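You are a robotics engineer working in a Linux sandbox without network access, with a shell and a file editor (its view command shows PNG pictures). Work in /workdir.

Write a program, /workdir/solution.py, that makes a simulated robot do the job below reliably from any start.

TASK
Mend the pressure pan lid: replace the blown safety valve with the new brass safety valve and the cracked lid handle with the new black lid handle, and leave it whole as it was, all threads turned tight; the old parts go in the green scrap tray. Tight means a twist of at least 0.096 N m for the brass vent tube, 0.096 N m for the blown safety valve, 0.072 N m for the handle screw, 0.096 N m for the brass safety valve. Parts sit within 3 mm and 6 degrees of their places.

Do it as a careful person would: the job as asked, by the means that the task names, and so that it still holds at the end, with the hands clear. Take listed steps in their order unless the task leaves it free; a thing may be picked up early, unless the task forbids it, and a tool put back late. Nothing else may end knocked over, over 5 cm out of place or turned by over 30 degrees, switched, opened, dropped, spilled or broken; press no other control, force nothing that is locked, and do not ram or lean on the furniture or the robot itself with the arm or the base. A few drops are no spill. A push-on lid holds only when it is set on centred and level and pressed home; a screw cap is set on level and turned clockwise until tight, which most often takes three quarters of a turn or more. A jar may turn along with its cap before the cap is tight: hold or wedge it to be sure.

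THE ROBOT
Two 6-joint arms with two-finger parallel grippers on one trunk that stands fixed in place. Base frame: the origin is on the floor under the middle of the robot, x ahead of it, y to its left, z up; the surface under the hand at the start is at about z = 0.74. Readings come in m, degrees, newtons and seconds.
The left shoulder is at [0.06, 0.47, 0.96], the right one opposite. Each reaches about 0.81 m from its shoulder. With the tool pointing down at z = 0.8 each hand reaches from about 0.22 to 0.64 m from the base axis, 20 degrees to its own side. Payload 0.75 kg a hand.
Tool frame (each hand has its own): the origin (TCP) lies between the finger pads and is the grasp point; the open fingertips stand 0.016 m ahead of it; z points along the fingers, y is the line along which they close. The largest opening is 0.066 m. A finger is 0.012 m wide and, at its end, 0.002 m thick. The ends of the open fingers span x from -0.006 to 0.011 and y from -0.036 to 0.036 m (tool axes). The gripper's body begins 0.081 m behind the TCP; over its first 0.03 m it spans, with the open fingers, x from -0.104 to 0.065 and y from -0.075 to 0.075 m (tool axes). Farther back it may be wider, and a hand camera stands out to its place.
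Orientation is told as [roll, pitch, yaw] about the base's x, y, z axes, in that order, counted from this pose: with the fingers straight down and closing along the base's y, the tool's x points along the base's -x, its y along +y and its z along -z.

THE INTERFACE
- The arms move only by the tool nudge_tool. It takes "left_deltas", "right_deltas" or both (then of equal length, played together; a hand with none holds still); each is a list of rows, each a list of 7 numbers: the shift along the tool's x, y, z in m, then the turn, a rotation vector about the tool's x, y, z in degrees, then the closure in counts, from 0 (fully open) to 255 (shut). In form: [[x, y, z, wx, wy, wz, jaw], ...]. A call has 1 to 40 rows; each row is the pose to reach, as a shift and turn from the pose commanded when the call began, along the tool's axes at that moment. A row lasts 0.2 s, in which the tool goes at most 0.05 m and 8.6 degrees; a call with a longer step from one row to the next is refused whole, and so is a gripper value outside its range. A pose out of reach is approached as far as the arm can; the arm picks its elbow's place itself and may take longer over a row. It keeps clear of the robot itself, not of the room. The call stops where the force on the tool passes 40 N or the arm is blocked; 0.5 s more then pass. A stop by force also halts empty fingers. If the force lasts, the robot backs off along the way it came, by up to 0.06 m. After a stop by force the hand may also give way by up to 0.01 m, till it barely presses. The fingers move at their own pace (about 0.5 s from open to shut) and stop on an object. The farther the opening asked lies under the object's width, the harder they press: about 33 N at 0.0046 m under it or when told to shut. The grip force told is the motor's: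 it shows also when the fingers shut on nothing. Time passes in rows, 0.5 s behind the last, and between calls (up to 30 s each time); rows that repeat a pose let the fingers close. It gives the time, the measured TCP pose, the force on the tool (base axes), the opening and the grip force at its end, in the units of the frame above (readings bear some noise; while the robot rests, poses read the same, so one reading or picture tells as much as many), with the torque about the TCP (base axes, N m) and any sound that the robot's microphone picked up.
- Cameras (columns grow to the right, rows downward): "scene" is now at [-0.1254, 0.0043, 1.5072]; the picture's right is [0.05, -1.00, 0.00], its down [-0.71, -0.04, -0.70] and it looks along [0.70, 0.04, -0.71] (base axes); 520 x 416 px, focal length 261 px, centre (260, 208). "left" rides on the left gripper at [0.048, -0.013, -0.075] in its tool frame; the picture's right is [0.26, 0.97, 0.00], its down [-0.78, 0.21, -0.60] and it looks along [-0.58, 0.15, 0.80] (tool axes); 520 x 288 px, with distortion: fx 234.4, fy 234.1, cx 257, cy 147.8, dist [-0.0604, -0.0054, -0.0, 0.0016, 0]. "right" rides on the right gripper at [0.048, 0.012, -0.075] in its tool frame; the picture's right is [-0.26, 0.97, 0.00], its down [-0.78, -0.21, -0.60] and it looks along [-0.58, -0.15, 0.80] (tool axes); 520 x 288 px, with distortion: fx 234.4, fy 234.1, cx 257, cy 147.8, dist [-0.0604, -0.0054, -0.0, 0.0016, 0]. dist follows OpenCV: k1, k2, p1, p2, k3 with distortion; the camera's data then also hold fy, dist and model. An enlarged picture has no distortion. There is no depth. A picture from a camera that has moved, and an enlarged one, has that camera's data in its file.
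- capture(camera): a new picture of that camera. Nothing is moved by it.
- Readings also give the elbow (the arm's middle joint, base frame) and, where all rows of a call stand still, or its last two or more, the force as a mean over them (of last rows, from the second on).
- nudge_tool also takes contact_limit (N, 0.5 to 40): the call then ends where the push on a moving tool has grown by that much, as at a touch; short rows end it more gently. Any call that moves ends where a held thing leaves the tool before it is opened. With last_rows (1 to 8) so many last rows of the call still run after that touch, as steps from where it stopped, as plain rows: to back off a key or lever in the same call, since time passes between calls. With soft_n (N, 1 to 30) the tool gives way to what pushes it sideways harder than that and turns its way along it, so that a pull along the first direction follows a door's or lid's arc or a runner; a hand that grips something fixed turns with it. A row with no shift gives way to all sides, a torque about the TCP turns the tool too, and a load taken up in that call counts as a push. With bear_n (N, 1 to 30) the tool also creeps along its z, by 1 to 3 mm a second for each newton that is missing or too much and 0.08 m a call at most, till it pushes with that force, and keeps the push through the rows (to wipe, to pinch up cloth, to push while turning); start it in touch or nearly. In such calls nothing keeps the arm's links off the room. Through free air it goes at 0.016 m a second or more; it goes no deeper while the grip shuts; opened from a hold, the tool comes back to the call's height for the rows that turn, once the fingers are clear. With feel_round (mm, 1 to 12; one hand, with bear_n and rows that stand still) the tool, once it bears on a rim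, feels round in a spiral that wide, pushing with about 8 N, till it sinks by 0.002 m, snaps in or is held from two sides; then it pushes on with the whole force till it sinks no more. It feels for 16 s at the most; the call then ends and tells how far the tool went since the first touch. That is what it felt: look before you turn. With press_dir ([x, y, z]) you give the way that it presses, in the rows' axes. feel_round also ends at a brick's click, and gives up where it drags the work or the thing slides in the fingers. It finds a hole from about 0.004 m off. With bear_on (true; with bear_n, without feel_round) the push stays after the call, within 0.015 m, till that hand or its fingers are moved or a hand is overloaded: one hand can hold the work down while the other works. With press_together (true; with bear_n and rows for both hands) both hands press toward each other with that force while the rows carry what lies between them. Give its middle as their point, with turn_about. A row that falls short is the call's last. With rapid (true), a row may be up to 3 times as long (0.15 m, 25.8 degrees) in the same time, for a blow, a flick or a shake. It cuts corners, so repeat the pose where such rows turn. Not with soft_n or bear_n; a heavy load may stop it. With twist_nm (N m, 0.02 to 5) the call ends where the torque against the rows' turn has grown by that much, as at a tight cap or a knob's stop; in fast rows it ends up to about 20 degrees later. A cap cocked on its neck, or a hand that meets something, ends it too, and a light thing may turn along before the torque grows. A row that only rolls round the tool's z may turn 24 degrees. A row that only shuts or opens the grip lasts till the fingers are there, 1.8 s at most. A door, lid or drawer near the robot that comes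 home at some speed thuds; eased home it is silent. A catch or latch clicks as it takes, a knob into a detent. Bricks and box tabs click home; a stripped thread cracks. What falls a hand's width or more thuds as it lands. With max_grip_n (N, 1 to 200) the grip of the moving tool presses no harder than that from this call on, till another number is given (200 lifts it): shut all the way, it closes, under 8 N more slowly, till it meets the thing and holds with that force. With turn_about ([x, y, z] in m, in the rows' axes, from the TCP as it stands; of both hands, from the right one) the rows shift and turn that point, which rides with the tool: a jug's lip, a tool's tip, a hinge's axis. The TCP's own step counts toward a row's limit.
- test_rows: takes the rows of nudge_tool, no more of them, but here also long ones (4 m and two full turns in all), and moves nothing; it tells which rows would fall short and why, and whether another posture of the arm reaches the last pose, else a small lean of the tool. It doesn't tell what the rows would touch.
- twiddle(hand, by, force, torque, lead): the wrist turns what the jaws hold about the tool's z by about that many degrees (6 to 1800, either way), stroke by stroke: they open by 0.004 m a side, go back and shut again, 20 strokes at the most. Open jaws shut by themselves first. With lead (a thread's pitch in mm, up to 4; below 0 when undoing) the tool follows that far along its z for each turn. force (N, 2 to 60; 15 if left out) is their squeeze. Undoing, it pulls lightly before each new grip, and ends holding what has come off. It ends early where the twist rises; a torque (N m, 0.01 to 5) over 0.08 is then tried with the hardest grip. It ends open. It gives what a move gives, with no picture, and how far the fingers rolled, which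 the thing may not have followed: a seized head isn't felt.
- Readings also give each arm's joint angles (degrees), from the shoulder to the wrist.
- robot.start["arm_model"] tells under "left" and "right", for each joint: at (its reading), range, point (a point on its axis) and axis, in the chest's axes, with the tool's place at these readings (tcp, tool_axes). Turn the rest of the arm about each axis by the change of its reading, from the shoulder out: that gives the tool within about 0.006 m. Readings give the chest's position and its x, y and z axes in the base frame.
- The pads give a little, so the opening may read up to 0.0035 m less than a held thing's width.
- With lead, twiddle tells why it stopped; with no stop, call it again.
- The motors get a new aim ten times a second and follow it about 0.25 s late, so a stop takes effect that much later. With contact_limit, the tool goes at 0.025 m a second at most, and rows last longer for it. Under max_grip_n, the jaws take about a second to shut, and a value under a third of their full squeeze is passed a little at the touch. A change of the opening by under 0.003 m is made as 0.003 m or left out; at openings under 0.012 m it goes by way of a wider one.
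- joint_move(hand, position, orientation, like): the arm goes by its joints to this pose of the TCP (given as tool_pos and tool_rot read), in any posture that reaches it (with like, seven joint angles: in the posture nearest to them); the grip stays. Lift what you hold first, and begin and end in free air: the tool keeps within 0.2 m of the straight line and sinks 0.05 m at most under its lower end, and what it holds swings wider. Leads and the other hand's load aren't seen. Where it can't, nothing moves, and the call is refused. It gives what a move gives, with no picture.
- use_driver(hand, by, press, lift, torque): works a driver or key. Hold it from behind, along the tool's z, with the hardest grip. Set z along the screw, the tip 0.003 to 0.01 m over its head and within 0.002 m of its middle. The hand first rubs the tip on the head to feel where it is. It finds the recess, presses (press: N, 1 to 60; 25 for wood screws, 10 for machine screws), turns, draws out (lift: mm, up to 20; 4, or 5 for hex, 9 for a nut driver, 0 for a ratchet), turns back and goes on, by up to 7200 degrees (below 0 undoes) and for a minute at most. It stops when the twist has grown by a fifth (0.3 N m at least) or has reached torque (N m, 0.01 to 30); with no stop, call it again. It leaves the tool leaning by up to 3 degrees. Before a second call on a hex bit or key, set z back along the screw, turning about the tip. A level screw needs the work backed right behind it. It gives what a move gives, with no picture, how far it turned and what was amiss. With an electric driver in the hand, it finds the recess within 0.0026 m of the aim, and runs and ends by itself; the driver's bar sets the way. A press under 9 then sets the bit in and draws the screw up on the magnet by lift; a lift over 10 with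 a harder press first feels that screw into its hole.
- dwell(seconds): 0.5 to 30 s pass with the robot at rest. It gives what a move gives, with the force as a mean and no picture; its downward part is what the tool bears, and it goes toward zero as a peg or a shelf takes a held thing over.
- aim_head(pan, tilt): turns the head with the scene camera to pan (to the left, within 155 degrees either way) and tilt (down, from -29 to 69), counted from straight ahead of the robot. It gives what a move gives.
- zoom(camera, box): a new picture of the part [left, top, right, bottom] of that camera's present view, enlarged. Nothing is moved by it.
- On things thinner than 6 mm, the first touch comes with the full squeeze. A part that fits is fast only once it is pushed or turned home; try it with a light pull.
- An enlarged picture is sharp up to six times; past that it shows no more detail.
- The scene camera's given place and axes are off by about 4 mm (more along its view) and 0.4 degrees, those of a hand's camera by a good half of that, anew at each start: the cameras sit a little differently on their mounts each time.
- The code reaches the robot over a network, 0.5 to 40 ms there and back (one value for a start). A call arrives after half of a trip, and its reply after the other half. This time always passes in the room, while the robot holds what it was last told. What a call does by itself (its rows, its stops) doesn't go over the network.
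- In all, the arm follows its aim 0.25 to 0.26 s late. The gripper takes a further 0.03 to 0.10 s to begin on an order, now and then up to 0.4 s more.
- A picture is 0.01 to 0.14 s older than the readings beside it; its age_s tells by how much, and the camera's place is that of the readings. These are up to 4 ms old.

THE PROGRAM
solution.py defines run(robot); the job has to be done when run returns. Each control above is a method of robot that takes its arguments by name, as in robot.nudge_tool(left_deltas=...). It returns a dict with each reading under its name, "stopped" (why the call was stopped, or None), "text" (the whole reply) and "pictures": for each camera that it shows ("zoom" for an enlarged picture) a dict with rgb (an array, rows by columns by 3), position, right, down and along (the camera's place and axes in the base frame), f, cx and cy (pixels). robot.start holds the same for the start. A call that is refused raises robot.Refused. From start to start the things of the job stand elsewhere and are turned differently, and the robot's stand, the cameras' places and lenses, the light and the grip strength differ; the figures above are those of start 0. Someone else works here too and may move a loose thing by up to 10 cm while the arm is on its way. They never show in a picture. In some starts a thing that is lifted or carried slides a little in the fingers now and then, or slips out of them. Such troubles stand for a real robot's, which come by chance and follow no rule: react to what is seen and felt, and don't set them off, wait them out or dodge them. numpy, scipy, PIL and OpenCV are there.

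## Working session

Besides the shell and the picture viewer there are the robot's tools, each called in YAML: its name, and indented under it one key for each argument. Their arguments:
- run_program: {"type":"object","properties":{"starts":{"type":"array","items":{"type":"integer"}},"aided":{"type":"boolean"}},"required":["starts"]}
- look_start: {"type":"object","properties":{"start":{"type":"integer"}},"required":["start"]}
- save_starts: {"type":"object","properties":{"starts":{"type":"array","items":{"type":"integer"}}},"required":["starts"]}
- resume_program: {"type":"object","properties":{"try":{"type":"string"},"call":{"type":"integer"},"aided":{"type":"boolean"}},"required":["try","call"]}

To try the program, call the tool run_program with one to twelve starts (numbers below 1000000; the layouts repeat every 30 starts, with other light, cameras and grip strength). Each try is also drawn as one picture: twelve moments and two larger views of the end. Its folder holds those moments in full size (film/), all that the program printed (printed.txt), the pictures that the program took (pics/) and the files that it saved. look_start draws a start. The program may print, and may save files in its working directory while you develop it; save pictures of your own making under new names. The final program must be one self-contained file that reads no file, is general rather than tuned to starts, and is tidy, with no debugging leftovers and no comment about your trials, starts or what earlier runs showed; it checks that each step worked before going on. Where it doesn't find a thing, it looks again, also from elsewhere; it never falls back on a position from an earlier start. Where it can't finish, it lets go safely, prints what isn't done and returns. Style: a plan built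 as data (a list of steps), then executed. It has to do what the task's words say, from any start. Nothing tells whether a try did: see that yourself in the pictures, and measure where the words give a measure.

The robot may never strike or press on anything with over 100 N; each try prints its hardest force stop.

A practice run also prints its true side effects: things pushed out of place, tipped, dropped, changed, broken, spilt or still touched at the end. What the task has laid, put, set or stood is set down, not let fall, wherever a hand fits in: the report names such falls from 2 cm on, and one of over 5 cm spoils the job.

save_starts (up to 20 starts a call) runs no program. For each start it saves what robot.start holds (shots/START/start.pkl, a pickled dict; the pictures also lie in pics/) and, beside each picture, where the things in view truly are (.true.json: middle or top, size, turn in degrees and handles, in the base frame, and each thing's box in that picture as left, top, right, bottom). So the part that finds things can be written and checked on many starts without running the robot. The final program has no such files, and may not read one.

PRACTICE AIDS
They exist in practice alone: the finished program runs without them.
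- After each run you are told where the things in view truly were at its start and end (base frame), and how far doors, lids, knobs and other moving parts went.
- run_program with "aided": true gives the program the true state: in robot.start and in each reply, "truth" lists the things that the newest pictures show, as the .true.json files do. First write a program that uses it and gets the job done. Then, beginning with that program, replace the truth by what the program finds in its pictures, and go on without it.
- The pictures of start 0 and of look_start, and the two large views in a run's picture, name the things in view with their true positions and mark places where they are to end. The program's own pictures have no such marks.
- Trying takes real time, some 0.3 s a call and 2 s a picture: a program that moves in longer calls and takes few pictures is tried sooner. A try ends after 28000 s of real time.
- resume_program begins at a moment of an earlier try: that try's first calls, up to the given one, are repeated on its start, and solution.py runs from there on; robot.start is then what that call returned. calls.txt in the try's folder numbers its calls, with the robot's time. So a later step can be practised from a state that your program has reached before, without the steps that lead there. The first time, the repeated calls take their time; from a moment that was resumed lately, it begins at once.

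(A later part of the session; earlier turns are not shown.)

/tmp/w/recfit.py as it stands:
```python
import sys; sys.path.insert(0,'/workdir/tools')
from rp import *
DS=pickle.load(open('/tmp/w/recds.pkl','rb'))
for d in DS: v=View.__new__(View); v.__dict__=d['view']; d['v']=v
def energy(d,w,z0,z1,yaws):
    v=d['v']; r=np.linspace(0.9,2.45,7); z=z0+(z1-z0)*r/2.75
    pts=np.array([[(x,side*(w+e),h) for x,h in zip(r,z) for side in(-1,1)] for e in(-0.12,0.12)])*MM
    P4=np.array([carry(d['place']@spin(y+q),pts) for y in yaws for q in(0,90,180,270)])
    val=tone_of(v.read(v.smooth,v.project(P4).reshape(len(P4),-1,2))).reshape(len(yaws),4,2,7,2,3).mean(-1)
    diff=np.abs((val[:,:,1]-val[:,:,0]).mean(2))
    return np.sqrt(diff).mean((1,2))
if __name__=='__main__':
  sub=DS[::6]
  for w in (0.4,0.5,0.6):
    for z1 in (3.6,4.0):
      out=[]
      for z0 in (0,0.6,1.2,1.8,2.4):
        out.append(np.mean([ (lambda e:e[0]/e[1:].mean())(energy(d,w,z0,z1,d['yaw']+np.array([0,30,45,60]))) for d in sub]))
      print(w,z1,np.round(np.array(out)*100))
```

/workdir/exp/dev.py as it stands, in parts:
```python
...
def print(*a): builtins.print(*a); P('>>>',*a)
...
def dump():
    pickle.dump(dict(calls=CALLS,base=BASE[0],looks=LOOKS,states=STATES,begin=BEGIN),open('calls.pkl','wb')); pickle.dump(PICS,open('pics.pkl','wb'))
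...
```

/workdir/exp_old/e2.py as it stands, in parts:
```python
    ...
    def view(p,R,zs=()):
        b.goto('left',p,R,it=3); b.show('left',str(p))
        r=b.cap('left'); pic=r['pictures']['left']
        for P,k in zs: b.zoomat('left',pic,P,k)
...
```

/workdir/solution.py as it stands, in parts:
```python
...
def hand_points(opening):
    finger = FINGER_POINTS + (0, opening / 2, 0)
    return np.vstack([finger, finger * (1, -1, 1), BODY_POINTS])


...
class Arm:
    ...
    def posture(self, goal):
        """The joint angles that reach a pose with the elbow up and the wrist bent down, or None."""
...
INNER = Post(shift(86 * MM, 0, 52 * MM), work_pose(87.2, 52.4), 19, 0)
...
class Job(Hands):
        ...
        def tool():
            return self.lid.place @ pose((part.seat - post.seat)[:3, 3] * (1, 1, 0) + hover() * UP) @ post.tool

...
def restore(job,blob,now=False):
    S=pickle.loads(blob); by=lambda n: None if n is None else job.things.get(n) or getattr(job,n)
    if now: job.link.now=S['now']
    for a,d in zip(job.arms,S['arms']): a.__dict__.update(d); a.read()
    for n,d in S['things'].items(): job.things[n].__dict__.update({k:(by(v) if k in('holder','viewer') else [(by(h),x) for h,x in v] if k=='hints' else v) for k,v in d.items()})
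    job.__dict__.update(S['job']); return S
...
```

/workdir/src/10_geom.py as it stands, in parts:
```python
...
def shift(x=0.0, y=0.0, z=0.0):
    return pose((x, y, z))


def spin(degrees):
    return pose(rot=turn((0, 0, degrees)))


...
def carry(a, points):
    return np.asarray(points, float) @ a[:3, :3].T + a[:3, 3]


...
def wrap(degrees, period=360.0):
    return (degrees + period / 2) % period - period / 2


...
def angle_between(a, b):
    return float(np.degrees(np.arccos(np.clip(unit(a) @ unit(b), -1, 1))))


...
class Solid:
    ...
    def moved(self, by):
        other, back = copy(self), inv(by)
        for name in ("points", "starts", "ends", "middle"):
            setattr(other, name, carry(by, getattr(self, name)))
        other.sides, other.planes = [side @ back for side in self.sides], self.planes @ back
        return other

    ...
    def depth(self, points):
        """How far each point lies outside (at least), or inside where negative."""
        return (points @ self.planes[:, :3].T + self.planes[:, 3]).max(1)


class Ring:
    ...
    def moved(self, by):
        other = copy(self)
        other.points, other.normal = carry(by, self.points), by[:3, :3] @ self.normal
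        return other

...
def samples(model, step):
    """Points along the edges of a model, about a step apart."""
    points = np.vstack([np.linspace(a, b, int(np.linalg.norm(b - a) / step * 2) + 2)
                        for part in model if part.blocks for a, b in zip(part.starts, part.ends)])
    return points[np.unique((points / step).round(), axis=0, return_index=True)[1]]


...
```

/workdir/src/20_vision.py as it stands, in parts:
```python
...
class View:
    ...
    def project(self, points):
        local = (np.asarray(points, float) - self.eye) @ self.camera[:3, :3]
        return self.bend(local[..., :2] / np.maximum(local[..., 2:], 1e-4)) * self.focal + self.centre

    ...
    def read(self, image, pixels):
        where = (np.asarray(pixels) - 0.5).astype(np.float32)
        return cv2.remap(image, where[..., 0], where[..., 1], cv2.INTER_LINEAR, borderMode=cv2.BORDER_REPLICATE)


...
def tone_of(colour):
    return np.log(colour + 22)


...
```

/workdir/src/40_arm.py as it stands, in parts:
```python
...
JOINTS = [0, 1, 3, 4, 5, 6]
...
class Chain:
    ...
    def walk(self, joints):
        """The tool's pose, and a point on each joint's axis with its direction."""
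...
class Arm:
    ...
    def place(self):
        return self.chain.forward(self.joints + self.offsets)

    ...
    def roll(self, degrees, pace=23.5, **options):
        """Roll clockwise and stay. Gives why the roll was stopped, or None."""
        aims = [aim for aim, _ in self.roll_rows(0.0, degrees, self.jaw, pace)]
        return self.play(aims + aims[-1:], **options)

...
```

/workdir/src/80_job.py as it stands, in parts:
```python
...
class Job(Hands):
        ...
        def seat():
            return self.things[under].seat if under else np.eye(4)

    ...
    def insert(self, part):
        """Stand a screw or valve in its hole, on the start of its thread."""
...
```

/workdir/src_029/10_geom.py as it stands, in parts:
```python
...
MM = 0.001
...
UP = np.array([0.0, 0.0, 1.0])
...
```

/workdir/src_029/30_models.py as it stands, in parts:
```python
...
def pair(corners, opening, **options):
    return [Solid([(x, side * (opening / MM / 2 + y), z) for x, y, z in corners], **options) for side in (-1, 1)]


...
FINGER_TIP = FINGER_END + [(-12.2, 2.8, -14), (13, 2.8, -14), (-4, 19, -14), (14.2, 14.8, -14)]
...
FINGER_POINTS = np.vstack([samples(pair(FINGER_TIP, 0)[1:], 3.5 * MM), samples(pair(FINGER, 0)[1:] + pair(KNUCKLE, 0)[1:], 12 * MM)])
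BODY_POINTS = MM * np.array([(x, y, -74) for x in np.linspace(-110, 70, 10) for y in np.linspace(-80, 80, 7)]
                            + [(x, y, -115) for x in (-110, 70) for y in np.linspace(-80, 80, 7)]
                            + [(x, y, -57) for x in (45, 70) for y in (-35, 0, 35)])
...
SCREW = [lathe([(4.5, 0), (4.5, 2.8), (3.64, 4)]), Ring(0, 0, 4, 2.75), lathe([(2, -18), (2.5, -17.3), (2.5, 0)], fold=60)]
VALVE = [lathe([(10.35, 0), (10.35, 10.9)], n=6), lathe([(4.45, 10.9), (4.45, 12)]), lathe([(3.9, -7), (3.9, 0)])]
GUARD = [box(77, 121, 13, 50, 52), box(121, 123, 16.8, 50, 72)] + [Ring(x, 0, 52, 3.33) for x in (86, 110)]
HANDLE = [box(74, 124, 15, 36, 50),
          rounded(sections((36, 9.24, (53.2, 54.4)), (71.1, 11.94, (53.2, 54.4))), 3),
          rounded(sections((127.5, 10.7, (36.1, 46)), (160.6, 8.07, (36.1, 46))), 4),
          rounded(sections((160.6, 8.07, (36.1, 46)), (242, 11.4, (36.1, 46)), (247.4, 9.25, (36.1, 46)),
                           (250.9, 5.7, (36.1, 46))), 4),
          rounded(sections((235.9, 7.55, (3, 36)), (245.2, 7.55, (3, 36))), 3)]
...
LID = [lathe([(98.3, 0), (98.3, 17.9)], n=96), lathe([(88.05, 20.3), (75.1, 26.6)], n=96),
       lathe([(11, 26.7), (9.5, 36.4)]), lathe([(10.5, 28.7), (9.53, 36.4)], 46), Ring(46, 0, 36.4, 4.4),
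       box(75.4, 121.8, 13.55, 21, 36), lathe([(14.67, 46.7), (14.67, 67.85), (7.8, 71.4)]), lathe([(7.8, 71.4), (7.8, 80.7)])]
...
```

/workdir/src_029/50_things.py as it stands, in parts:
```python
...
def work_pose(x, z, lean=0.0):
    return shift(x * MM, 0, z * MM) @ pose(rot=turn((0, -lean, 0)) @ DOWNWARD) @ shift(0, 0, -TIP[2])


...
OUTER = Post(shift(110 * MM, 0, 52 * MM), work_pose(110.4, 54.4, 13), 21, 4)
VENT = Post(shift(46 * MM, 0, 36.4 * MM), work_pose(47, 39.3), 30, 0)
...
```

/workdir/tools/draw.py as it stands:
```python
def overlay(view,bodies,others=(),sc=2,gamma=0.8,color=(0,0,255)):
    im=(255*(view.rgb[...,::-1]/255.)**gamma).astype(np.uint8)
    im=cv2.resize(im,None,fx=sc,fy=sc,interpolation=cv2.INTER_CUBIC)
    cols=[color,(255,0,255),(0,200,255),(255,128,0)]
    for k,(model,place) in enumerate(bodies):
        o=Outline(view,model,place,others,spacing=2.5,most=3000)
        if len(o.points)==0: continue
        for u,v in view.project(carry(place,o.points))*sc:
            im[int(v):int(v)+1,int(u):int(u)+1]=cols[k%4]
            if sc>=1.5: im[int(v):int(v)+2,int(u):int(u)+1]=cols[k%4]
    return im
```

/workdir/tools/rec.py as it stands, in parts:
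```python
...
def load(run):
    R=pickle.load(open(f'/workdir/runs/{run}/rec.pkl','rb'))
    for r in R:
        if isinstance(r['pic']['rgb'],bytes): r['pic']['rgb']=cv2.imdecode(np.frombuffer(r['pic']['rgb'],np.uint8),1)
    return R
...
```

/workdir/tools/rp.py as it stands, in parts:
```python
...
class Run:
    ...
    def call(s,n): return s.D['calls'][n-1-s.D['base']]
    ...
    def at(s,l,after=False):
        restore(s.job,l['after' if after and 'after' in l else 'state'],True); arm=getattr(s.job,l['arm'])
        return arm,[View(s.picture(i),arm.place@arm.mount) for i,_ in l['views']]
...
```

```bash
cd /workdir && cat > /tmp/w/recfit2.py <<'E'
exec(open('/tmp/w/recfit.py').read().split("if __name__")[0])
sub=DS[::6]
for w in (0.58,0.65,0.72):
    for z1 in (3.8,4.0,4.2):
      print(w,z1,np.round(100*np.array([np.mean([ (lambda e:e[0]/e[1:].mean())(energy(d,w,z0,z1,d['yaw']+np.array([0,30,45,60]))) for d in sub]) for z0 in (0.2,0.6,1.0,1.4)])))
Y=np.arange(0,90,2.0)
for s in sorted({d['s'] for d in DS}):
    err=np.array([wrap(Y[energy(d,0.62,0.9,4.0,Y).argmax()]-d['yaw'],90) for d in DS if d['s']==s][:120])
    print(s,len(err),'med %.1f'%np.median(err),'mad %.1f'%np.median(abs(err-np.median(err))),'>6:',(abs(err)>6).sum(),'>12:',(abs(err)>12).sum())
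E
python3 /tmp/w/recfit2.py
```

```text
0.58 3.8 [142. 152. 158. 158.]
0.58 4.0 [149. 158. 160. 157.]
0.58 4.2 [155. 160. 159. 153.]
0.65 3.8 [148. 160. 167. 165.]
0.65 4.0 [158. 167. 168. 162.]
0.65 4.2 [163. 168. 165. 155.]
0.72 3.8 [150. 159. 163. 161.]
0.72 4.0 [157. 164. 165. 159.]
0.72 4.2 [162. 166. 163. 151.]
0 39 med 0.0 mad 1.0 >6: 6 >12: 6
1 45 med 0.0 mad 0.0 >6: 0 >12: 0
2 28 med 0.0 mad 0.5 >6: 0 >12: 0
3 36 med 0.0 mad 2.0 >6: 8 >12: 8
4 33 med 0.0 mad 0.0 >6: 0 >12: 0
5 120 med 0.0 mad 1.0 >6: 13 >12: 12
7 120 med 0.0 mad 1.0 >6: 1 >12: 1
8 30 med 0.0 mad 2.0 >6: 4 >12: 2
9 107 med -1.0 mad 1.0 >6: 13 >12: 13
10 120 med 0.0 mad 1.0 >6: 4 >12: 2
11 39 med -1.0 mad 1.0 >6: 0 >12: 0
16 36 med 0.0 mad 1.0 >6: 0 >12: 0
```

```bash
cd /workdir && cat > /tmp/w/recfit3.py <<'E'
exec(open('/tmp/w/recfit.py').read().split("if __name__")[0])
SLOT=MM*np.array([[[(r,side*(0.66+e),0.85+1.15*r) for r in np.linspace(0.9,2.45,6)] for side in(-1,1)] for e in(-0.12,0.12)])
def recess(view,place,offs,pw=0.5):
    angles=np.arange(0,360,2)
    pts=np.array([carry(place@spin(a),SLOT) for a in angles])
    best=[]
    for x,y in product(offs,offs):
        tone=tone_of(view.read(view.smooth,view.project(pts+(x*MM,y*MM,0)).reshape(len(angles),-1,2))).reshape(*pts.shape[:-1],3).mean(-1)
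        best.append((np.abs((tone[:,1]-tone[:,0]).mean(2))**pw).reshape(4,-1,2).mean((0,2)))
    e=np.max(best,0); k=e.argmax(); far=np.abs(wrap(angles[:45]-angles[k],90))>14
    return angles[k],e[k]/e[far].max()
for offs,pw in (([0],0.5),([-0.15,0,0.15],0.5),([-0.3,-0.15,0,0.15,0.3],0.5),([-0.3,-0.15,0,0.15,0.3],0.3),([-0.3,-0.15,0,0.15,0.3],1)):
    sub=DS[::2]; t=time.time(); o=[recess(d['v'],d['place'],offs,pw) for d in sub]; err=np.array([wrap(a-d['yaw'],90) for (a,q),d in zip(o,sub)]); q=np.array([b for a,b in o])
    print(offs,pw,len(sub),'>6',(abs(err)>6).sum(),'>12',(abs(err)>12).sum(),'q bad',np.round(np.sort(q[abs(err)>12])[-6:]*100),'q good pct',np.round(100*np.percentile(q[abs(err)<7],[5,20,50])),'%.2fs'%((time.time()-t)/len(sub)))
    if len(offs)==5 and pw==0.5: print([(d['s'],d['n'],d['name'][0],round(e),round(d['score'],2)) for d,e in zip(sub,err) if abs(e)>12])
E
python3 /tmp/w/recfit3.py
```

```text
[0] 0.5 537 >6 28 >12 17 q bad [106. 107. 108. 108. 111. 112.] q good pct [113. 131. 145.] 0.01s
[-0.15, 0, 0.15] 0.5 537 >6 40 >12 16 q bad [103. 103. 104. 104. 106. 112.] q good pct [113. 123. 135.] 0.01s
[-0.3, -0.15, 0, 0.15, 0.3] 0.5 537 >6 77 >12 18 q bad [105. 105. 105. 105. 105. 106.] q good pct [107. 114. 123.] 0.02s
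[(0, 94, 'o', -33, 0.86), (2, 309, 'i', -40, 0.85), (3, 122, 'o', 14, 0.81), (5, 84, 'o', -40, 0.78), (5, 100, 'o', 18, 0.77), (5, 137, 'o', 15, 0.8), (5, 193, 'o', 17, 0.85), (5, 2187, 'o', 14, 0.85), (5, 2381, 'o', 14, 0.84), (5, 2409, 'o', 15, 0.81), (5, 2467, 'o', 13, 0.79), (8, 167, 'o', -13, 0.81), (8, 196, 'o', -32, 0.89), (9, 92, 'o', -14, 0.84), (9, 2461, 'i', -15, 0.69), (10, 2141, 'i', -17, 0.8), (10, 2390, 'i', -16, 0.82), (10, 4540, 'i', -20, 0.63)]
[-0.3, -0.15, 0, 0.15, 0.3] 0.3 537 >6 86 >12 19 q bad [103. 103. 104. 104. 105. 109.] q good pct [104. 108. 114.] 0.02s
[-0.3, -0.15, 0, 0.15, 0.3] 1 537 >6 57 >12 21 q bad [111. 112. 115. 115. 117. 133.] q good pct [115. 129. 151.] 0.02s
```

```bash
cd /workdir && cat > /tmp/w/recseq.py <<'E'
import pickle,numpy as np
DS=pickle.load(open('/tmp/w/recds.pkl','rb'))
for s in (5,7,9,10):
  for name in ('inner screw','outer screw'):
    seq=[d for d in DS if d['s']==s and d['name']==name and d['n']>900]
    out=[]; last=None
    for d in seq:
        if last is not None and d['n']-last['n']>9: out.append('%d'%(-((d['yaw']-last['yaw']+180)%360-180))+('*' if d['n']-last['n']>40 else '')+('' if d['z']<0.7855 else '(%d)'%(d['z']*1e3-785+.5)))
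        if last is None or d['n']-last['n']>9: last=d
    print(s,name,' '.join(out)[:700])
for s in (0,2,3,4,5,7,8,9,10,11,16):
  print(s,[(d['name'][0],d['yaw']) for k,d in enumerate(DS) if d['s']==s and d['n']<450 and d['z']<0.7855 and (k==0 or d['yaw']!=DS[k-1]['yaw'])])
E
python3 /tmp/w/recseq.py; grep -A32 "STEP 20" runs/029_start5/log.txt | cut -c1-170 | tail -32
```

```text
5 inner screw 9(4) 0(4) 5(3) 0(3) -3(2) 0(2) -5(1) 0(1) -27 20 0 1 0 2 4 0 1 2 0 0 0 1 2 0 0 3 4 1 0 0 0 1 1 0 1 3 0 1 0 2 0 5 0 3 2 3* 13 0
5 outer screw 32(4) 0(4) 23(3) 26(2) 2(1) 35 141 39 52 16 15 0 0 1 -1 0 0 0 7 0 2 1 0 0 0 0
7 inner screw -1(4) 6(3) 0(3) -13(2) 9(2) -80 0 0 39 0 30 0 7 2 0 1 0 1 1 0 0 2 1 0 1 1 0 0 0 1 0 0 0 1 2 0 0 1 0 1 0 2 0 0 0 1 3 0 0 0 0 1 0 0 1 0 0 0 0 1 1 0 0 0 0 2 0 0 2 2 0 1 0 0 0 1 1 0 0 1 0 0 1 1 1 -1 0 0 -1 1* 0 1 1 0 -1 0 0 0 -1 0 0 0 2 1 -2 1 0 1 -2 -1 1 0 0 1 -1 1 -1 0 0 0 0 0 -1 0 1 -2 0 0 1 0 0 -1 -1
7 outer screw 
9 inner screw 2(4) 7(3) 9(2) 7(1) 0(1) -13(1) 0(1) 0(1) 0(1) 0(1) -29 12 0 0 0 0 4 0 0 0 0 0 0 0 0 0 0 0 0 0 0 0 0 0 0 0 0 0 0 0 0 0 0 0 0 0 0 0 0 0 0 0 0 0 0 0 2 0 5 -1 0 0 0 0 0
9 outer screw 
10 inner screw -7(4) -14(3) 0(3) 1(2) -7(2) 2(1) 34 16 2 0 0 2 0 0 1 1 0 0 0 0 2 0 0 1 -1 0 0 1 1 0 1 1 0 1 0 -1 0 0 1 0 0 1 0 1 0 0 0 0 0 0 0 0 0 0 1 0 2 0 0* 0 0 0 1 0 -1 1 0 0 0 0 0 0 0 0 0 1 0 0 0 0 0 0 1 0 -1 0 0 1 0 1 0 -1 0 0 1 0 0 0 1 0 0 0 0 0 0 0 0 0 1 0 0 -1 0 1* 0 0 0 0 0 0 1 0 0 1 0 0 0 0 0 0 1 0 1 0 0 0 0 0 0 0 0 0 0 0 0 0 0 0 0 0 0 0 1 0 0 0 0 0 0 1 0 0 0 0 0 0 0 0 0 1 0 -1 1 0 0 0 0 0 0 1 0 0 0 0 0 0 0 1 0 0 -1 1 0 0 0 0 0 0 1 0 -1 0 0 0 2 -1 1 -1 0 1 -1 0 0 1 0 -1 2 0 0
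10 outer screw 
0 [('o', 1.0), ('o', 7.0), ('o', 47.0), ('i', 1.0), ('i', 33.0), ('i', 71.0)]
2 [('o', 0.0), ('o', 9.0), ('o', 46.0), ('i', 0.0), ('i', 36.0), ('i', 75.0)]
3 [('o', 0.0), ('o', 9.0), ('o', 48.0), ('i', 0.0), ('i', 36.0), ('i', 74.0)]
4 [('o', 0.0), ('o', 16.0), ('o', 15.0), ('o', 50.0), ('i', 0.0), ('i', 37.0), ('i', 75.0)]
5 [('o', 0.0), ('o', 1.0), ('o', 17.0), ('i', 0.0), ('i', 37.0), ('i', 75.0)]
7 [('o', 0.0), ('o', 18.0), ('o', 51.0), ('i', 0.0), ('i', 36.0), ('i', 74.0)]
8 [('o', 0.0), ('o', 4.0), ('o', 40.0), ('o', 82.0), ('i', 0.0), ('i', 38.0), ('i', 75.0)]
9 [('o', 0.0), ('o', 33.0), ('o', 76.0), ('i', 0.0), ('i', 35.0), ('i', 73.0)]
10 [('o', 0.0), ('o', 8.0), ('o', 47.0), ('i', 0.0), ('i', 38.0), ('i', 77.0)]
11 [('o', 0.0), ('o', 10.0), ('o', 47.0), ('i', 0.0), ('i', 36.0), ('i', 75.0)]
16 [('o', 0.0), ('o', 10.0), ('o', 46.0), ('i', 1.0), ('i', 38.0), ('i', 76.0)]
#2152     sink 2 left 1.4 xyz [404.7 120.4 793.9] F [-1.9  2.   4.7]
#2153     bear 4 xyz [404.7 120.4 793.9] F [-0.2 -0.4  3.1]
#2155   sight l lid 0.79 n687 w0 [-0.7  0.2 -0.   0.  -0.   0.1] offs [-1.6 -0.1  0.2  3.4 -0.  -0.6] at 416 228 y-95.8 TRUE 410 217 760 y-95 t0 0.7s
#2155   refit l outer screw 0.86 n169 w0 moved [-0.1 -0.8 -0.2  1.5 -1.   0. ] on lid [109.8  -0.9  52.3] y114 t1 TRUE 401 119 785 y-48 t0
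#2159     line_up 4 [ 0.2 -0.  -1.  -0.9 -0.9  0.3]
#2161     sink 2 left 1.9 xyz [404.3 118.8 794.3] F [-2.9  2.4  5.1]
#2162     bear 4 xyz [404.2 118.9 794.4] F [-2.4  1.8  2.5]
#2164   sight l lid 0.82 n712 w0 [-0.1  0.1  0.3  0.  -0.  -0. ] offs [-1.6 -0.1  0.2  3.4 -0.  -0.6] at 416 228 y-95.9 TRUE 410 217 760 y-95 t0 0.5s
#2164   refit l outer screw 0.82 n172 w0 moved [-0.1 -0.1  0.2 -0.1 -0.4 -0. ] on lid [109.7  -1.   52.5] y114 t2 TRUE 401 119 785 y-48 t0
#2164   engage 14 rise 0.5 wound 2057 tip [ 0.4  0.2 54.8]
#2165     roll -21.0 {} q -41.7 T -0.027 op 13.4
#2166     grip l 0.0 7.3 33.7
#2167     bear 6 xyz [405.5 119.2 794.5] F [ 3.  -3.1  4.5]
#2168     roll 42.0 {'twist_nm': 0.13} q -82.6 T -0.028 op 7.5
#2169     bear 4 xyz [404.7 119.2 794.1] F [-2.   1.3  2.5]
#2170     grip l 0.013 13.4 0.2
#2171     roll -20.2 {} q -62.4 T -0.057 op 13.4
#2173   refit l guard 0.86 n168 w0 moved [ 0.1 -0.1 -0.  -0.   0.  -0.2] on lid [-0.8  3.6  0. ] y-2 t0 TRUE 404 130 801 y-97 t0
#2173   refit l new handle 0.90 n187 w0 moved [-0.   0.1 -0.   0.  -0.   0.1] on lid [ 1.   3.7 -0. ] y-2 t0 TRUE 399 86 769 y-97 t0
#2173   sight l lid 0.90 n187 w0 [-0.2  1.8  0.   0.   0.   0.9] offs [-1.6 -0.1  0.2  3.4 -0.  -0.6] at 416 229 y-95.0 TRUE 411 217 760 y-95 t0 1.7s
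#2173   wrench False along -0.9 wound 2100
#2175     sink 2 left 1.4 xyz [405.7 119.8 794. ] F [-2.9  1.6  4.1]
#2176     bear 4 xyz [405.7 119.8 794. ] F [-2.4  1.4  2.5]
#2178   sight l lid 0.81 n653 w0 [-0.  -0.  -0.1  0.  -0.  -0.2] offs [-1.6 -0.1  0.2  3.5 -0.  -0.6] at 416 229 y-95.2 TRUE 411 217 760 y-95 t0 0.8s
#2178   refit l outer screw 0.84 n163 w0 moved [-0.1 -0.8 -0.4  1.3 -0.3  0. ] on lid [109.9  -0.9  52. ] y71 t1 TRUE 403 119 785 y-87 t0
#2182     line_up 4 [ 0.3  0.3 -0.8 -0.6 -0.9  0.2]
#2184     sink 2 left 1.4 xyz [405.8 118.5 793.9] F [-5.7  5.4  7.1]
#2185     bear 4 xyz [405.6 118.6 794.1] F [-3.3  3.1  3.2]
#2187   sight l lid 0.80 n662 w0 [-0.   0.  -0.1  0.  -0.   0.1] offs [-1.6 -0.1  0.2  3.5  0.  -0.6] at 416 229 y-95.1 TRUE 411 217 760 y-95 t0 0.7s
#2187   refit l outer screw 0.85 n162 w0 moved [-0.1 -0.   0.2  0.2 -0.4  0. ] on lid [109.8  -0.9  52.3] y71 t1 TRUE 403 119 785 y-87 t0
#2187   engage 14 rise 0.3 wound 2100 tip [ 0.7 -0.1 54.9]
#2188     roll -21.0 {} q -42.3 T -0.128 op 13.6
```

```bash
cd /workdir && cat > /tmp/w/cl.py <<'E'
import sys; sys.path.insert(0,'/workdir/tools')
from rp import *
wall=GUARD[1]; others=[p for p in LID+HANDLE+moved(VALVE,VENT.seat) if p.blocks]
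fp=np.vstack([samples(pair(FINGER_TIP,0)[1:],0.7*MM),FINGER_POINTS])
def pts(op):
    f=fp+(0,op/2,0); return np.vstack([f,f*(1,-1,1),BODY_POINTS])
for x in (110.0,111.0):
  for lean in (0,3,5,7,10,13):
    out=[]
    for half in (0,6,10,14,18,21):
        c=9
        for op in (0.0075,0.0135):
            for sg in(-1,1):
                T=work_pose(x,52.1+8.34*np.sin(np.radians(lean)),lean)@spin(sg*half)
                c=min(c,wall.depth(carry(T,pts(op))).min())
        out.append(c*1e3)
    print(x,lean,np.array(out))
print('inner')
for half in (15,19,25,30,40):
    P_=np.vstack([carry(work_pose(87.2,52.1)@spin(sg*half),pts(op)) for sg in(-1,1) for op in(0.0075,0.0135)]); P_=P_[P_[:,2]>0.0535]
    print(half,[round(min(s.depth(P_).min() for s in ss)*1e3,1) for ss in ([wall],others[:8],[p for p in moved(SCREW,OUTER.seat@shift(0,0,0.005)) if p.blocks])])
E
python3 /tmp/w/cl.py
```

```text
110.0 0 [ 1.9  1.2  0.7  0.3 -0.  -0.1]
110.0 3 [2.8 2.1 1.8 1.4 1.  0.9]
110.0 5 [3.6 2.9 2.5 2.1 1.8 1.5]
110.0 7 [4.3 3.7 3.2 2.8 2.4 2.2]
110.0 10 [5.5 4.8 4.3 3.9 3.5 3.3]
110.0 13 [6.7 5.8 5.5 5.  4.6 4.4]
111.0 0 [ 1.1  0.4 -0.1 -0.3 -0.8 -1. ]
111.0 3 [2.1 1.4 1.  0.7 0.2 0. ]
111.0 5 [2.8 2.1 1.7 1.4 0.9 0.7]
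111.0 7 [3.6 2.8 2.3 2.  1.6 1.4]
111.0 10 [4.6 3.9 3.5 3.  2.7 2.4]
111.0 13 [5.8 5.  4.5 4.1 3.7 3.5]
inner
15 [np.float64(18.3), np.float64(12.1), np.float64(11.9)]
19 [np.float64(17.8), np.float64(12.1), np.float64(11.5)]
25 [np.float64(17.3), np.float64(12.1), np.float64(10.6)]
30 [np.float64(16.0), np.float64(12.1), np.float64(9.9)]
40 [np.float64(13.9), np.float64(12.1), np.float64(8.9)]
```

```bash
cd /workdir && ls; ls runs/012_start5 runs/021_start5; for r in runs/0[01]*_start5 runs/02[0-4]_start5; do f=$(ls $r/*.py 2>/dev/null | head -1); [ -n "$f" ] && echo "$r $(grep -hE '^(INNER|OUTER|VENT) ?=' $f | tr '\n' ' ' | cut -c1-260)"; done
```

```text
exp
exp_old
mk.sh
pics
res.sh
runs
shots
solution.py
src
src_029
src_bak1
src_bak2
src_old
start0
tools
tools_old
view
runs/012_start5:
calls.pkl
calls.txt
film
film.png
pics
printed.txt
rec.pkl
solution.py

runs/021_start5:
calls.pkl
calls.txt
film
film.png
log.txt
pics
printed.txt
rec.pkl
solution.py
runs/004_start5 
runs/008_start5 
runs/009_start5 
runs/010_start5 
runs/011_start5 
runs/012_start5 
runs/013_start5 
runs/014_start5 
runs/015_start5 
runs/017_start5 
runs/018_start5 
runs/019_start5 
runs/020_start5 
runs/021_start5 
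runs/022_start5 
runs/024_start5 INNER = Post(shift(86 * MM, 0, 52 * MM), work_pose(86, 52), 19) OUTER = Post(shift(110 * MM, 0, 52 * MM), work_pose(110, 53.7, 13), 21) VENT = Post(shift(46 * MM, 0, 36.4 * MM), work_pose(46, 39), 30) 
```

```bash
cd /workdir && grep -n -i -E "lean|half" runs/021_start5/solution.py | tail -30 | cut -c1-220; for r in 010 011 012 013 014 017 018 019 020 021 022; do echo "$r: $(grep -h -i -E "stop|block" runs/${r}_start5/printed.txt runs/${r}_start5/log.txt 2>/dev/null | head -3 | cut -c1-150 | tr '\n' '|')"; done; python3 - <<'E'
import sys; sys.path.insert(0,'/workdir/tools')
from rp import *
R=Run('029_start5'); restore(R.job,R.D['states'][2],True); j=R.job
print(j.left.chain.limits)
for post in (INNER,OUTER,VENT):
    print(j.left.posture(j.lid.place@post.tool))
# clearance of everything against the hand for big rolls
sol=[p for p in LID+GUARD[1:2]+HANDLE[1:5] if p.blocks]
for post,op in((INNER,0.0135),(OUTER,0.0135),(VENT,0.028)):
    print([ (h,round(1e3*min(s.depth(P_[P_[:,2]>post.tool[2,3]-0.014]).min() for s in sol for P_ in [carry(post.tool@spin(h),hand_points(op))]),1)) for h in(-47,-35,-23,0,23,35,47)])
E
```

```text
152:def box(x0, x1, half_y, z0, z1, **options):
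153:    return Solid([(x, y, z) for x in (x0, x1) for y in (-half_y, half_y) for z in (z0, z1)], **options)
455:        half = np.array([view.width, view.height]) / times / 2
456:        middle = np.clip(pixel, half, (view.width, view.height) - half)
457:        corners = [float(x) for x in (*(middle - half), *(middle + half))]
544:        """How far the commands lead the joints, by the force reading. Friction shows in it only by half."""
791:SAVED=pickle.loads(base64.b64decode(b'gASVghIAAAAAAAB9lCiMBGFybXOUXZQofZQojAdvZmZzZXRzlIwWbnVtcHkuX2NvcmUubXVsdGlhcnJheZSMDF9yZWNvbnN0cnVjdJSTlIwFbnVtcHmUjAduZGFycmF5lJOUSwCFlEMBYpSHlFKUKEsBSwaFlGgIjAVkdHlwZZSTlIwCZj
010: stopped: the arm has no room for the strokes|
011: 
012: 
013: 
014: 
017: 
018: 
019: 
020: 
021: 
022: 15 0.017 47.66 47.76 0.0 stopped in row 3 (left hand): the held thing left the tool; the commanded pose is now the measured one [] |
[[-175.  175.]
 [-104.   70.]
 [   2.  178.]
 [-175.  175.]
 [-105.  126.]
 [-175.  175.]]
[ 43.6  38.8  81.1  -2.6  59.7 -46.3]
[ 41.4  36.2  86.7  10.3  48.6 -56.2]
[ 40.1  35.7  89.9  -2.6  53.9 -49.9]
[(-47, np.float64(0.3)), (-35, np.float64(0.5)), (-23, np.float64(1.4)), (0, np.float64(4.3)), (23, np.float64(1.4)), (35, np.float64(0.5)), (47, np.float64(0.3))]
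[(-47, np.float64(0.2)), (-35, np.float64(2.2)), (-23, np.float64(3.9)), (0, np.float64(6.4)), (23, np.float64(3.9)), (35, np.float64(2.2)), (47, np.float64(0.2))]
[(-47, np.float64(-3.3)), (-35, np.float64(-3.3)), (-23, np.float64(-2.1)), (0, np.float64(1.9)), (23, np.float64(-2.1)), (35, np.float64(-3.3)), (47, np.float64(-3.3))]
```

```bash
cd /workdir && for r in runs/028_* runs/029_*; do echo -n "$(basename $r): "; awk '/ TAKE/{t=$4" "$5} /  follows/{printf "%s %s%s%s; ", substr(t,1,7),($3=="True"?"T":""),$4,$5}' $r/log.txt | tr -d '[]' | cut -c1-330; echo; done; cat > /tmp/w/recfit4.py <<'E'
exec(open('/tmp/w/recfit.py').read().split("if __name__")[0])
SLOT=MM*np.array([[[(r,side*(0.66+e),0.85+1.15*r) for r in np.linspace(0.9,2.45,6)] for side in(-1,1)] for e in(-0.12,0.12)])
def recess(view,place):
    pts=np.array([carry(place@spin(a),SLOT) for a in range(0,360,2)])
    tone=tone_of(view.read(view.smooth,view.project(pts).reshape(len(pts),-1,2))).reshape(*pts.shape[:-1],3).mean(-1)
    return np.sqrt(np.abs((tone[:,1]-tone[:,0]).mean(2))).reshape(4,-1,2).mean((0,2))
for d in DS: d['e']=recess(d['v'],d['place'])
for pw in (1,3,6):
  res=[]
  for a,b in zip(DS,DS[1:]):
    if a['s']==b['s'] and a['name']==b['name']:
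        k=2*np.argmax([a['e']**pw@np.roll(b['e']**pw,j) for j in range(45)]); res.append((wrap(k-20,90)+20,wrap(a['yaw']-b['yaw']-20,90)+20,a['s'],a['n']))
  res=np.array(res); st=abs(res[:,1])<4; tu=abs(res[:,1])>12
  print(pw,'stalled',st.sum(),'seen turning',(abs(res[st,0])>7).sum(),'| turning',tu.sum(),'seen stalled',(abs(res[tu,0])<=7).sum(),'off>10',(abs(wrap(res[tu,0]-res[tu,1],90))>10).sum())
E
python3 /tmp/w/recfit4.py
```

```text
028_start0: inner s 0.64,0.39; 

028_start1: inner s 0.66,0.54; 

028_start10: inner s 0.78,0.63; 

028_start11: inner s 0.57,0.53; 

028_start16: inner s 0.69,0.6; 

028_start2: inner s 0.58,0.54; 

028_start3: inner s 0.62,0.17; 

028_start4: inner s 0.63,0.51; 

028_start5: inner s 0.64,0.22; 

028_start7: inner s 0.4,0.41; 

028_start8: 
028_start9: inner s 0.71,0.59; 

029_start0: inner s 0.76,0.2; outer s 0.75,0.47; guard c 0.97,0.8; 

029_start1: 
029_start10: inner s 0.73,0.62; outer s 0.72,0.37; guard c 0.78,0.42; cracked 0.62,0.53; blown v 0.67,0.25; new val 0.73,0.41; 

029_start11: inner s 0.56,0.46; outer s 0.77,0.38; guard c 0.79,0.47; cracked 0.87,0.84; blown v 0.61,0.18; 

029_start16: inner s 0.64,0.31; outer s 0.71,0.56; guard c 0.9,0.54; cracked 0.79,0.15; blown v 0.84,0.43; 

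029_start2: inner s 0.64,0.57; outer s 0.73,0.48; guard c 0.83,0.48; cracked 0.91,0.76; blown v 0.61,0.61; 

029_start3: inner s 0.71,0.47; outer s 0.66,0.52; guard c 0.81,0.68; cracked 0.54,0.37; blown v 0.39,0.19; outer s 0.73,0.49; outer s 0.33,0.35; 

029_start4: inner s 0.72,0.61; outer s 0.75,0.55; guard c 0.95,0.58; cracked 0.77,0.7; blown v 0.68,0.33; guard c 0.78,0.78; guard c 0.91,0.43; guard c 0.93,0.66; guard c 0.92,0.58; guard c 0.94,0.76; 

029_start5: inner s 0.64,0.29; outer s 0.63,0.44; guard c 0.82,0.43; cracked 0.0,0.0; blown v 0.81,0.21; guard c 0.86,0.73; guard c 0.86,0.64; guard c 0.86,0.63; guard c 0.88,0.35; 

029_start7: inner s 0.4,0.33; outer s 0.62,0.46; guard c 0.8,0.76; cracked T0.61,0.7; cracked T0.66,0.73; cracked 0.75,0.79; blown v 0.82,0.81; new val 0.68,0.17; guard c 0.94,0.76; guard c 0.98,0.8; 

029_start8: inner s 0.62,0.39; outer s 0.87,0.54; guard c 0.86,0.8; cracked 0.69,0.7; blown v 0.7,0.22; 

029_start9: inner s 0.75,0.5; outer s 0.67,0.38; guard c 0.83,0.55; cracked 0.63,0.57; blown v 0.58,0.18; guard c 0.99,0.81; 

1 stalled 857 seen turning 44 | turning 116 seen stalled 10 off>10 28
3 stalled 857 seen turning 40 | turning 116 seen stalled 9 off>10 28
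6 stalled 857 seen turning 38 | turning 116 seen stalled 8 off>10 27
```

```bash
cd /workdir && grep -n -E ">>>|REFUSED|STOPPED| TAKE| PUT" runs/029_start8/log.txt | tail -22 | cut -c1-200; grep -B12 -A6 -m1 "STOPPED.*force\|STOPPED.*40" runs/029_start7/log.txt | cut -c1-190
```

```text
471:#552  PUT right cracked handle scrap tray [-123.6  -24.2  -47.2] 0 cost 0.6 lean 13 open 45 q [  43.   38.   92.  -11.   40. -127.]
547:#639  TAKE left blown valve cost 0.1 lean 0 open 32 tip [ 1.  -1.7 -0.5] q [ 40.  36.  88.  -0.  57. -50.]
563:#656  PUT left blown valve None [305.  30. 747.] 0 cost 0.2 lean 1 open 32 q [61. 46. 77.  1. 59.  2.]
577:#682  TAKE right blown valve cost 0.3 lean 8 open 32 tip [ 1.4  2.4 -0.2] q [64. 50. 68.  2. 53.  4.]
589:#697  PUT right blown valve scrap tray [-94.3  35.8  11. ] 0 cost 0.1 lean 7 open 32 q [49. 39. 90.  3. 44. -9.]
607:#720 >>> Setback in 'stand the new valve in its hole': the new valve is not where it was
649:#753  TAKE left new valve cost 2.2 lean 1 open 35 tip [5.2 3.  3.5] q [  7.  31. 106.   1.  44. -75.]
663:#773  PUT left new valve None [307.2  61.3 749. ] 120 cost 0.8 lean 1 open 35 q [59. 41. 88.  1. 52. 89.]
674:#794  TAKE left new valve cost 10.8 lean 36 open 35 tip [5.2 3.  3.4] q [ 74.  48.  82. -39.  67. -53.]
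689:#835 REFUSED nudge_tool row 1 steps farther than a row can; nothing moved
690:#835 >>> Setback in 'stand the new valve in its hole': row 1 steps farther than a row can; nothing moved
697:#841  TAKE left new valve cost 11.1 lean 39 open 35 tip [5.2 3.  3.4] q [ 75.  50.  81. -40.  70. -51.]
712:#881 REFUSED nudge_tool row 1 steps farther than a row can; nothing moved
713:#881 >>> Setback in 'stand the new valve in its hole': row 1 steps farther than a row can; nothing moved
714:#881 REFUSED nudge_tool row 1 steps farther than a row can; nothing moved
715:#881 >>> Setback in 'stand the new valve in its hole': row 1 steps farther than a row can; nothing moved
716:#881 REFUSED nudge_tool row 1 steps farther than a row can; nothing moved
717:#881 >>> Setback in 'stand the new valve in its hole': row 1 steps farther than a row can; nothing moved
718:#881 REFUSED nudge_tool row 1 steps farther than a row can; nothing moved
719:#881 >>> Setback in 'stand the new valve in its hole': row 1 steps farther than a row can; nothing moved
720:#881 REFUSED nudge_tool row 1 steps farther than a row can; nothing moved
748:#881 >>> CRASH     return self._answer()
#1745     settle 4 [-0.4 -0.7  0.2  0.4  0.1 -0.1]
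#1752     line_up 7 [ 0.1 -0.  -2.8  0.8 -0.1  0.1]
#1754     sink 2 left 1.7 xyz [345.7  26.9 793.8] F [ 0.2 -0.3  5. ]
#1754     line_up 0 [ 0.3 -0.4 -1.7  0.7 -0.2  0.2]
#1756     sink 2 left 2.9 xyz [345.7  26.8 793.9] F [ 1.3 -1.8  8.3]
#1757     bear 0 xyz [345.7  26.8 794. ] F [ 1.1 -1.8  0.3]
#1759   sight l lid 0.73 n721 w0 [-0.1 -1.   0.2 -0.   0.  -0.4] offs [-0.8 -0.1 -0.1  2.3 -0.5 -1.8] at 401 93 y-130.4 TRUE 396 82 760 y-134 t0 0.5s
#1759   refit l inner screw 0.85 n211 w0 moved [-0.4  0.4  0.6 -0.7 -0.5 -0. ] on lid [85.   0.6 53. ] y15 t2 TRUE 344 29 785 y-132 t0
#1760     grip l 0.02 20.2 0.2
#1761     plumb off -2.0 F [ 2.  -2.6 -4.3]
#1761     settle 0 [ 0.4 -0.6  1.   0.5 -0.5 -0.2]
#1768     line_up 7 [-0.5 -0.3 -2.1  0.7 -0.1  0.2]
#1770 STOPPED stopped in row 1 (left hand): the force on the tool passed its limit at 40 N (the readings are from after the stop); the commanded pose is now the measured one
#1770 >>> Setback in 'tighten the inner screw': the left arm stopped: stopped in row 1 (left hand): the force on the tool passed its limit at 40 N (the readings are from after the stop); the
#1771     bear 0 xyz [346.5  27.3 793.9] F [-0.5  1.  -1.5]
#1772     grip l None 20.2 0.0
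#1773     plumb off -0.1 F [ 4.8 -7.6 -3.2]
#1773 STEP 18 tighten the inner screw t 2478.3 real 3763
#1775    travel l 2 to [346.1  27.1 828.1] miss [ 0.4 -1.1  0.2 -0.2 -0.  -0.2]
```

```bash
cd /workdir && python3 - <<'E'
import sys; sys.path.insert(0,'/workdir/tools')
from rp import *
R=Run('029_start8')
for n in range(794,812):
    c=R.call(n); r=c['reply']
    if 'left_deltas' in c['args']: print(n,len(c['args']['left_deltas']),np.round(np.array(c['args']['left_deltas'][-1][:6])*[1e3,1e3,1e3,1,1,1],1),r['left_joint angles'],np.array(r['left_tool_pos'])*1e3,r['left_wrist_force'],np.array(r['left_elbow'])*1e3)
R=Run('029_start7')
for n in range(1767,1772):
    c=R.call(n); r=c['reply']
    if 'left_deltas' in c['args']: print(n,len(c['args']['left_deltas']),np.round(np.array(c['args']['left_deltas'][-1][:6])*[1e3,1e3,1e3,1,1,1],1),np.array(r['left_tool_pos'])*1e3,r['left_wrist_force'])
E
sed -n 800,812p runs/029_start8/calls.txt | cut -c1-250
```

```text
795 3 [  1.4   1.2 -26.8  -0.2  -0.   -0.1] [57.9, 36.2, 0.0, 87.4, 3.2, 59.6, 87.2] [299.2  71.8 801.7] [0.0, 0.2, -4.4] [ 179.9  279.1 1167.1]
796 24 [  3.5  12.6  10.6 -19.2 -10.7  89.6] [65.9, 38.2, 0.0, 84.8, -16.4, 67.0, 14.2] [292.6  77.6 805.4] [-3.5, 6.2, 1.1] [ 155.1  257.9 1159. ]
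797 24 [-13.5  -4.7  -3.1 -20.8  12.1  85.9] [72.7, 41.6, 0.0, 83.3, -34.4, 70.4, -43.7] [297.2  66.7 807. ] [-1.0, 3.5, 2.8] [ 133.   237.1 1144.9]
800 4 [-11.    3.1  17.   -2.1   3.2  14.1] [72.7, 41.8, 0.0, 83.1, -34.5, 70.4, -44.2] [297.6  65.8 806.9] [-0.8, 7.4, 3.7] [ 133.   237.  1144.1]
801 9 [-3.7  4.4  8.1 -2.5  2.4 11.6] [72.4, 41.8, 0.0, 83.1, -36.5, 69.7, -48.2] [305.4  64.2 809.5] [1.8, -2.3, 2.9] [ 133.9  236.9 1144.1]
802 7 [-8.4  1.3  7.1 -1.2  1.5  7.3] [72.3, 41.7, 0.0, 83.0, -37.6, 69.4, -50.7] [309.6  62.8 811.2] [1.2, 2.1, 2.8] [ 133.9  236.9 1144.1]
803 6 [-10.4  -2.5   7.4  -0.1   1.    4.7] [72.3, 41.7, 0.0, 82.9, -38.1, 69.3, -52.8] [311.5  61.9 812.5] [1.0, 3.6, 2.6] [ 133.9  236.9 1144.1]
804 5 [-11.7  -4.4   7.8   0.4   0.8   2.8] [72.3, 41.7, 0.0, 82.9, -38.4, 69.2, -53.5] [312.5  61.4 812.9] [-0.6, 2.9, 2.4] [ 134.   237.9 1144.1]
807 5 [-12.1  -6.1   7.6   0.7   1.7   1.7] [72.3, 41.7, 0.0, 82.9, -38.6, 69.2, -53.5] [312.8  61.2 813.3] [0.0, 2.6, 1.3] [ 133.9  237.1 1144. ]
808 5 [-11.9  -5.9   8.6   0.7   1.5   1.7] [72.4, 41.7, 0.0, 82.9, -39.4, 69.5, -53.5] [314.1  60.8 815.2] [2.4, -0.8, 2.3] [ 133.9  237.1 1144. ]
809 5 [-13.4  -6.1   7.8   1.    0.6   1.2] [72.5, 41.8, 0.0, 82.9, -39.4, 69.8, -53.1] [313.7  61.8 815.4] [-0.8, 8.3, 4.2] [ 133.9  237.1 1144. ]
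810 4 [-13.1  -5.8   7.    0.7   0.5   1.6] [72.4, 41.8, 0.0, 82.8, -39.4, 69.8, -53.1] [313.8  61.9 815.5] [-0.7, 8.4, 2.6] [ 133.9  237.1 1144. ]
1767 3 [ 0.3  0.2  1.2 -0.1  0.   0.1] [345.2  29.6 809.4] [2.9, -4.4, 0.1]
1768 3 [-0.9  1.4 -1.3 -0.3 -0.3 -0.1] [345.3  29.5 809.5] [-3.0, 4.9, -1.3]
1769 3 [ 1.3 -3.8  9.6  1.2  0.5  0.1] [345.3  29.5 809. ] [-3.4, 4.4, 3.9]
1770 3 [-0.   0.1  0.  -0.1 -0.1 -0. ] [345.   29.6 808.9] [1.2, -3.1, 1.2]
1771 3 [-0.7  1.4 -3.7 -0.4 -0.1  0. ] [345.2  29.4 809. ] [3.8, -5.3, -1.0]
800 1282.4 s nudge_tool
801 1284.1 s nudge_tool
802 1285.6 s nudge_tool
803 1287.0 s nudge_tool
804 1288.1 s nudge_tool
805 1288.1 s zoom
806 1288.1 s zoom
807 1289.5 s nudge_tool
808 1290.7 s nudge_tool
809 1291.8 s nudge_tool
810 1292.9 s nudge_tool
811 1293.0 s zoom
812 1293.0 s zoom
```

```bash
cd /workdir && python3 - <<'E'
import sys; sys.path.insert(0,'/workdir/tools')
from rp import *
best=[]
for s in (0,2,3,4,5,7,8,9,10,11,16):
    R=Run(f'029_start{s}')
    for side,sg in(('left',1),('right',-1)):
        e=[(np.hypot(*c['reply'][side+'_elbow'][:2]),*c['reply'][side+'_elbow'],*np.array(c['reply'][side+'_joint angles'])[JOINTS]) for c in R.D['calls'] if side+'_elbow' in c['reply']]
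        m=np.array(min(e)); arm=getattr(R.job,side)
        if m[0]<0.33: print(s,side,m[:4]*1e3,m[4:],arm.chain.walk(m[4:])[1][2]*1e3)
print(arm.chain.points*1e3)
E
cat > /tmp/w/inhand.py <<'E'
import sys; sys.path.insert(0,'/workdir/tools')
from rp import *
import rp
DS=[]
for run in sorted(glob.glob('/workdir/runs/029_*')):
    R=Run(os.path.basename(run))
    for l in R.looks:
        if l['f']!='refit' or 'screw' not in l['thing'] or 'after' not in l: continue
        arm,views=R.at(l); t=R.job.things[l['thing']]
        if t.holder is not arm: continue
        tr=[x for k in (l['n'],l['n']-1) for x in R.call(k)['reply'].get('truth') or [] if 'centre' in x and x['name']=='handle screw']
        if not tr: continue
        x=min(tr,key=lambda x:np.linalg.norm(np.array(x['centre'])-t.focus))
        if np.linalg.norm(np.array(x['centre'])-t.focus)>0.025: continue
        restore(R.job,l['after'],True)
        DS.append((os.path.basename(run),l['n'],x['tilt'],angle_between(t.place[:3,2],UP),l['score']))
pickle.dump(DS,open('/tmp/w/inhand.pkl','wb'))
err=np.array([d[2]-d[3] for d in DS]); print(len(DS),np.percentile(abs(err),[50,80,90,95]))
for r in sorted({d[0] for d in DS}): print(r,' '.join('%d:%d/%d'%d[1:4] for d in DS if d[0]==r and abs(d[2]-d[3])>3)[:400])
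E
python3 /tmp/w/inhand.py
```

```text
0 right [ 324.   188.  -263.9 1147. ] [58.1 41.2 71.  -1.7 47.4  0.2] [ 188.3 -264.3 1146.5]
2 right [ 272.3  177.  -206.9 1062.9] [  66.1   59.    52.6  -36.1   45.4 -117.3] [ 176.6 -206.7 1063.5]
3 left [ 280.7  161.   229.9 1120.1] [ 67.1  47.2  85.4 -48.5  78.4 133.6] [ 161.4  229.9 1120. ]
3 right [ 286.3  189.  -215.1 1070. ] [ 63.1  57.8  53.1   7.2  32.8 -19. ] [ 189.3 -215.3 1069.4]
4 left [ 280.6  185.   211.  1063.9] [ 64.2  59.   48.8 -46.9  81.5 -70.1] [ 185.4  211.  1063.7]
4 right [ 286.5  184.9 -218.8 1083.1] [  63.4   55.2   56.9  -21.3   44.1 -144.5] [ 185.6 -219.1 1082.5]
5 left [ 283.3  151.9  239.1 1138. ] [ 68.4  43.2  74.8  -3.2  62.  -52.6] [ 151.6  238.8 1138.1]
5 right [ 295.4  183.  -231.9 1107.1] [62.6 50.  68.7  0.  61.   1.4] [ 183.5 -231.9 1107.4]
7 left [ 303.9  181.1  244.1 1127. ] [ 61.7  45.8  66.6  -4.1  69.5 -68.9] [ 181.5  244.1 1126.4]
7 right [ 303.5  187.  -239.1 1115.1] [61.1 48.4 65.8 -3.2 60.3 13.6] [ 187.5 -239.  1114.6]
8 left [ 268.1  131.1  233.9 1142. ] [ 73.2  42.3  81.4 -40.4  71.4 -51.8] [ 130.9  234.6 1141.8]
8 right [ 288.7  176.9 -228.2 1106.1] [64.1 50.2 67.8  1.7 54.2  5. ] [ 177.2 -228.2 1106.2]
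9 left [ 290.8  171.   235.2 1121.9] [ 64.7  46.8  92.4 -65.4  72.  135.6] [ 170.8  235.5 1121.8]
9 right [ 319.7  202.1 -247.7 1116.1] [57.4 48.1 72.4  4.  49.8 -4.6] [ 201.6 -248.3 1115.9]
10 left [ 296.8  185.1  232.  1106. ] [62.2 50.3 67.8  1.6 61.1  3.4] [ 185.3  232.1 1105.8]
10 right [ 295.4  180.1 -234.1 1112.9] [ 63.1  48.7  70.4   0.4  58.5 -54.1] [ 179.7 -233.9 1113.3]
16 left [ 294.5  178.9  233.9 1114.1] [63.3 48.6 71.9  0.6 59.8 93.1] [ 178.9  233.8 1113.8]
16 right [ 281.1  166.  -226.9 1112. ] [ 66.4  49.   71.8  -6.   58.7 -82.9] [ 166.3 -226.7 1112. ]
[[  60.1 -470.   912.1]
 [  60.1 -470.   960.1]
 [ 170.  -318.5 1202. ]
 [ 286.6 -157.9 1177.2]
 [ 344.8  -77.6 1164.8]
 [ 343.8  -79.1 1060. ]]
145 [ 0.7  3.1  8.7 13.3]
029_start0 
029_start10 
029_start11 
029_start16 
029_start2 
029_start3 1030:7/2 1036:7/1 1043:6/0 1145:19/3 1150:16/0 1157:17/1 1172:15/1 1187:15/2 1201:13/1 1216:12/1 1232:11/2 1247:10/2 1261:11/0 1272:10/1 1287:14/2 1302:15/2 1310:18/2 1324:20/0 1336:19/0 1346:19/0
029_start4 
029_start5 1209:4/0
029_start7 1243:11/2 1248:10/1 1256:10/2 1268:10/1 1281:8/0 1292:6/1 1302:5/1 1425:8/1 1430:5/1
029_start8 
029_start9 
```

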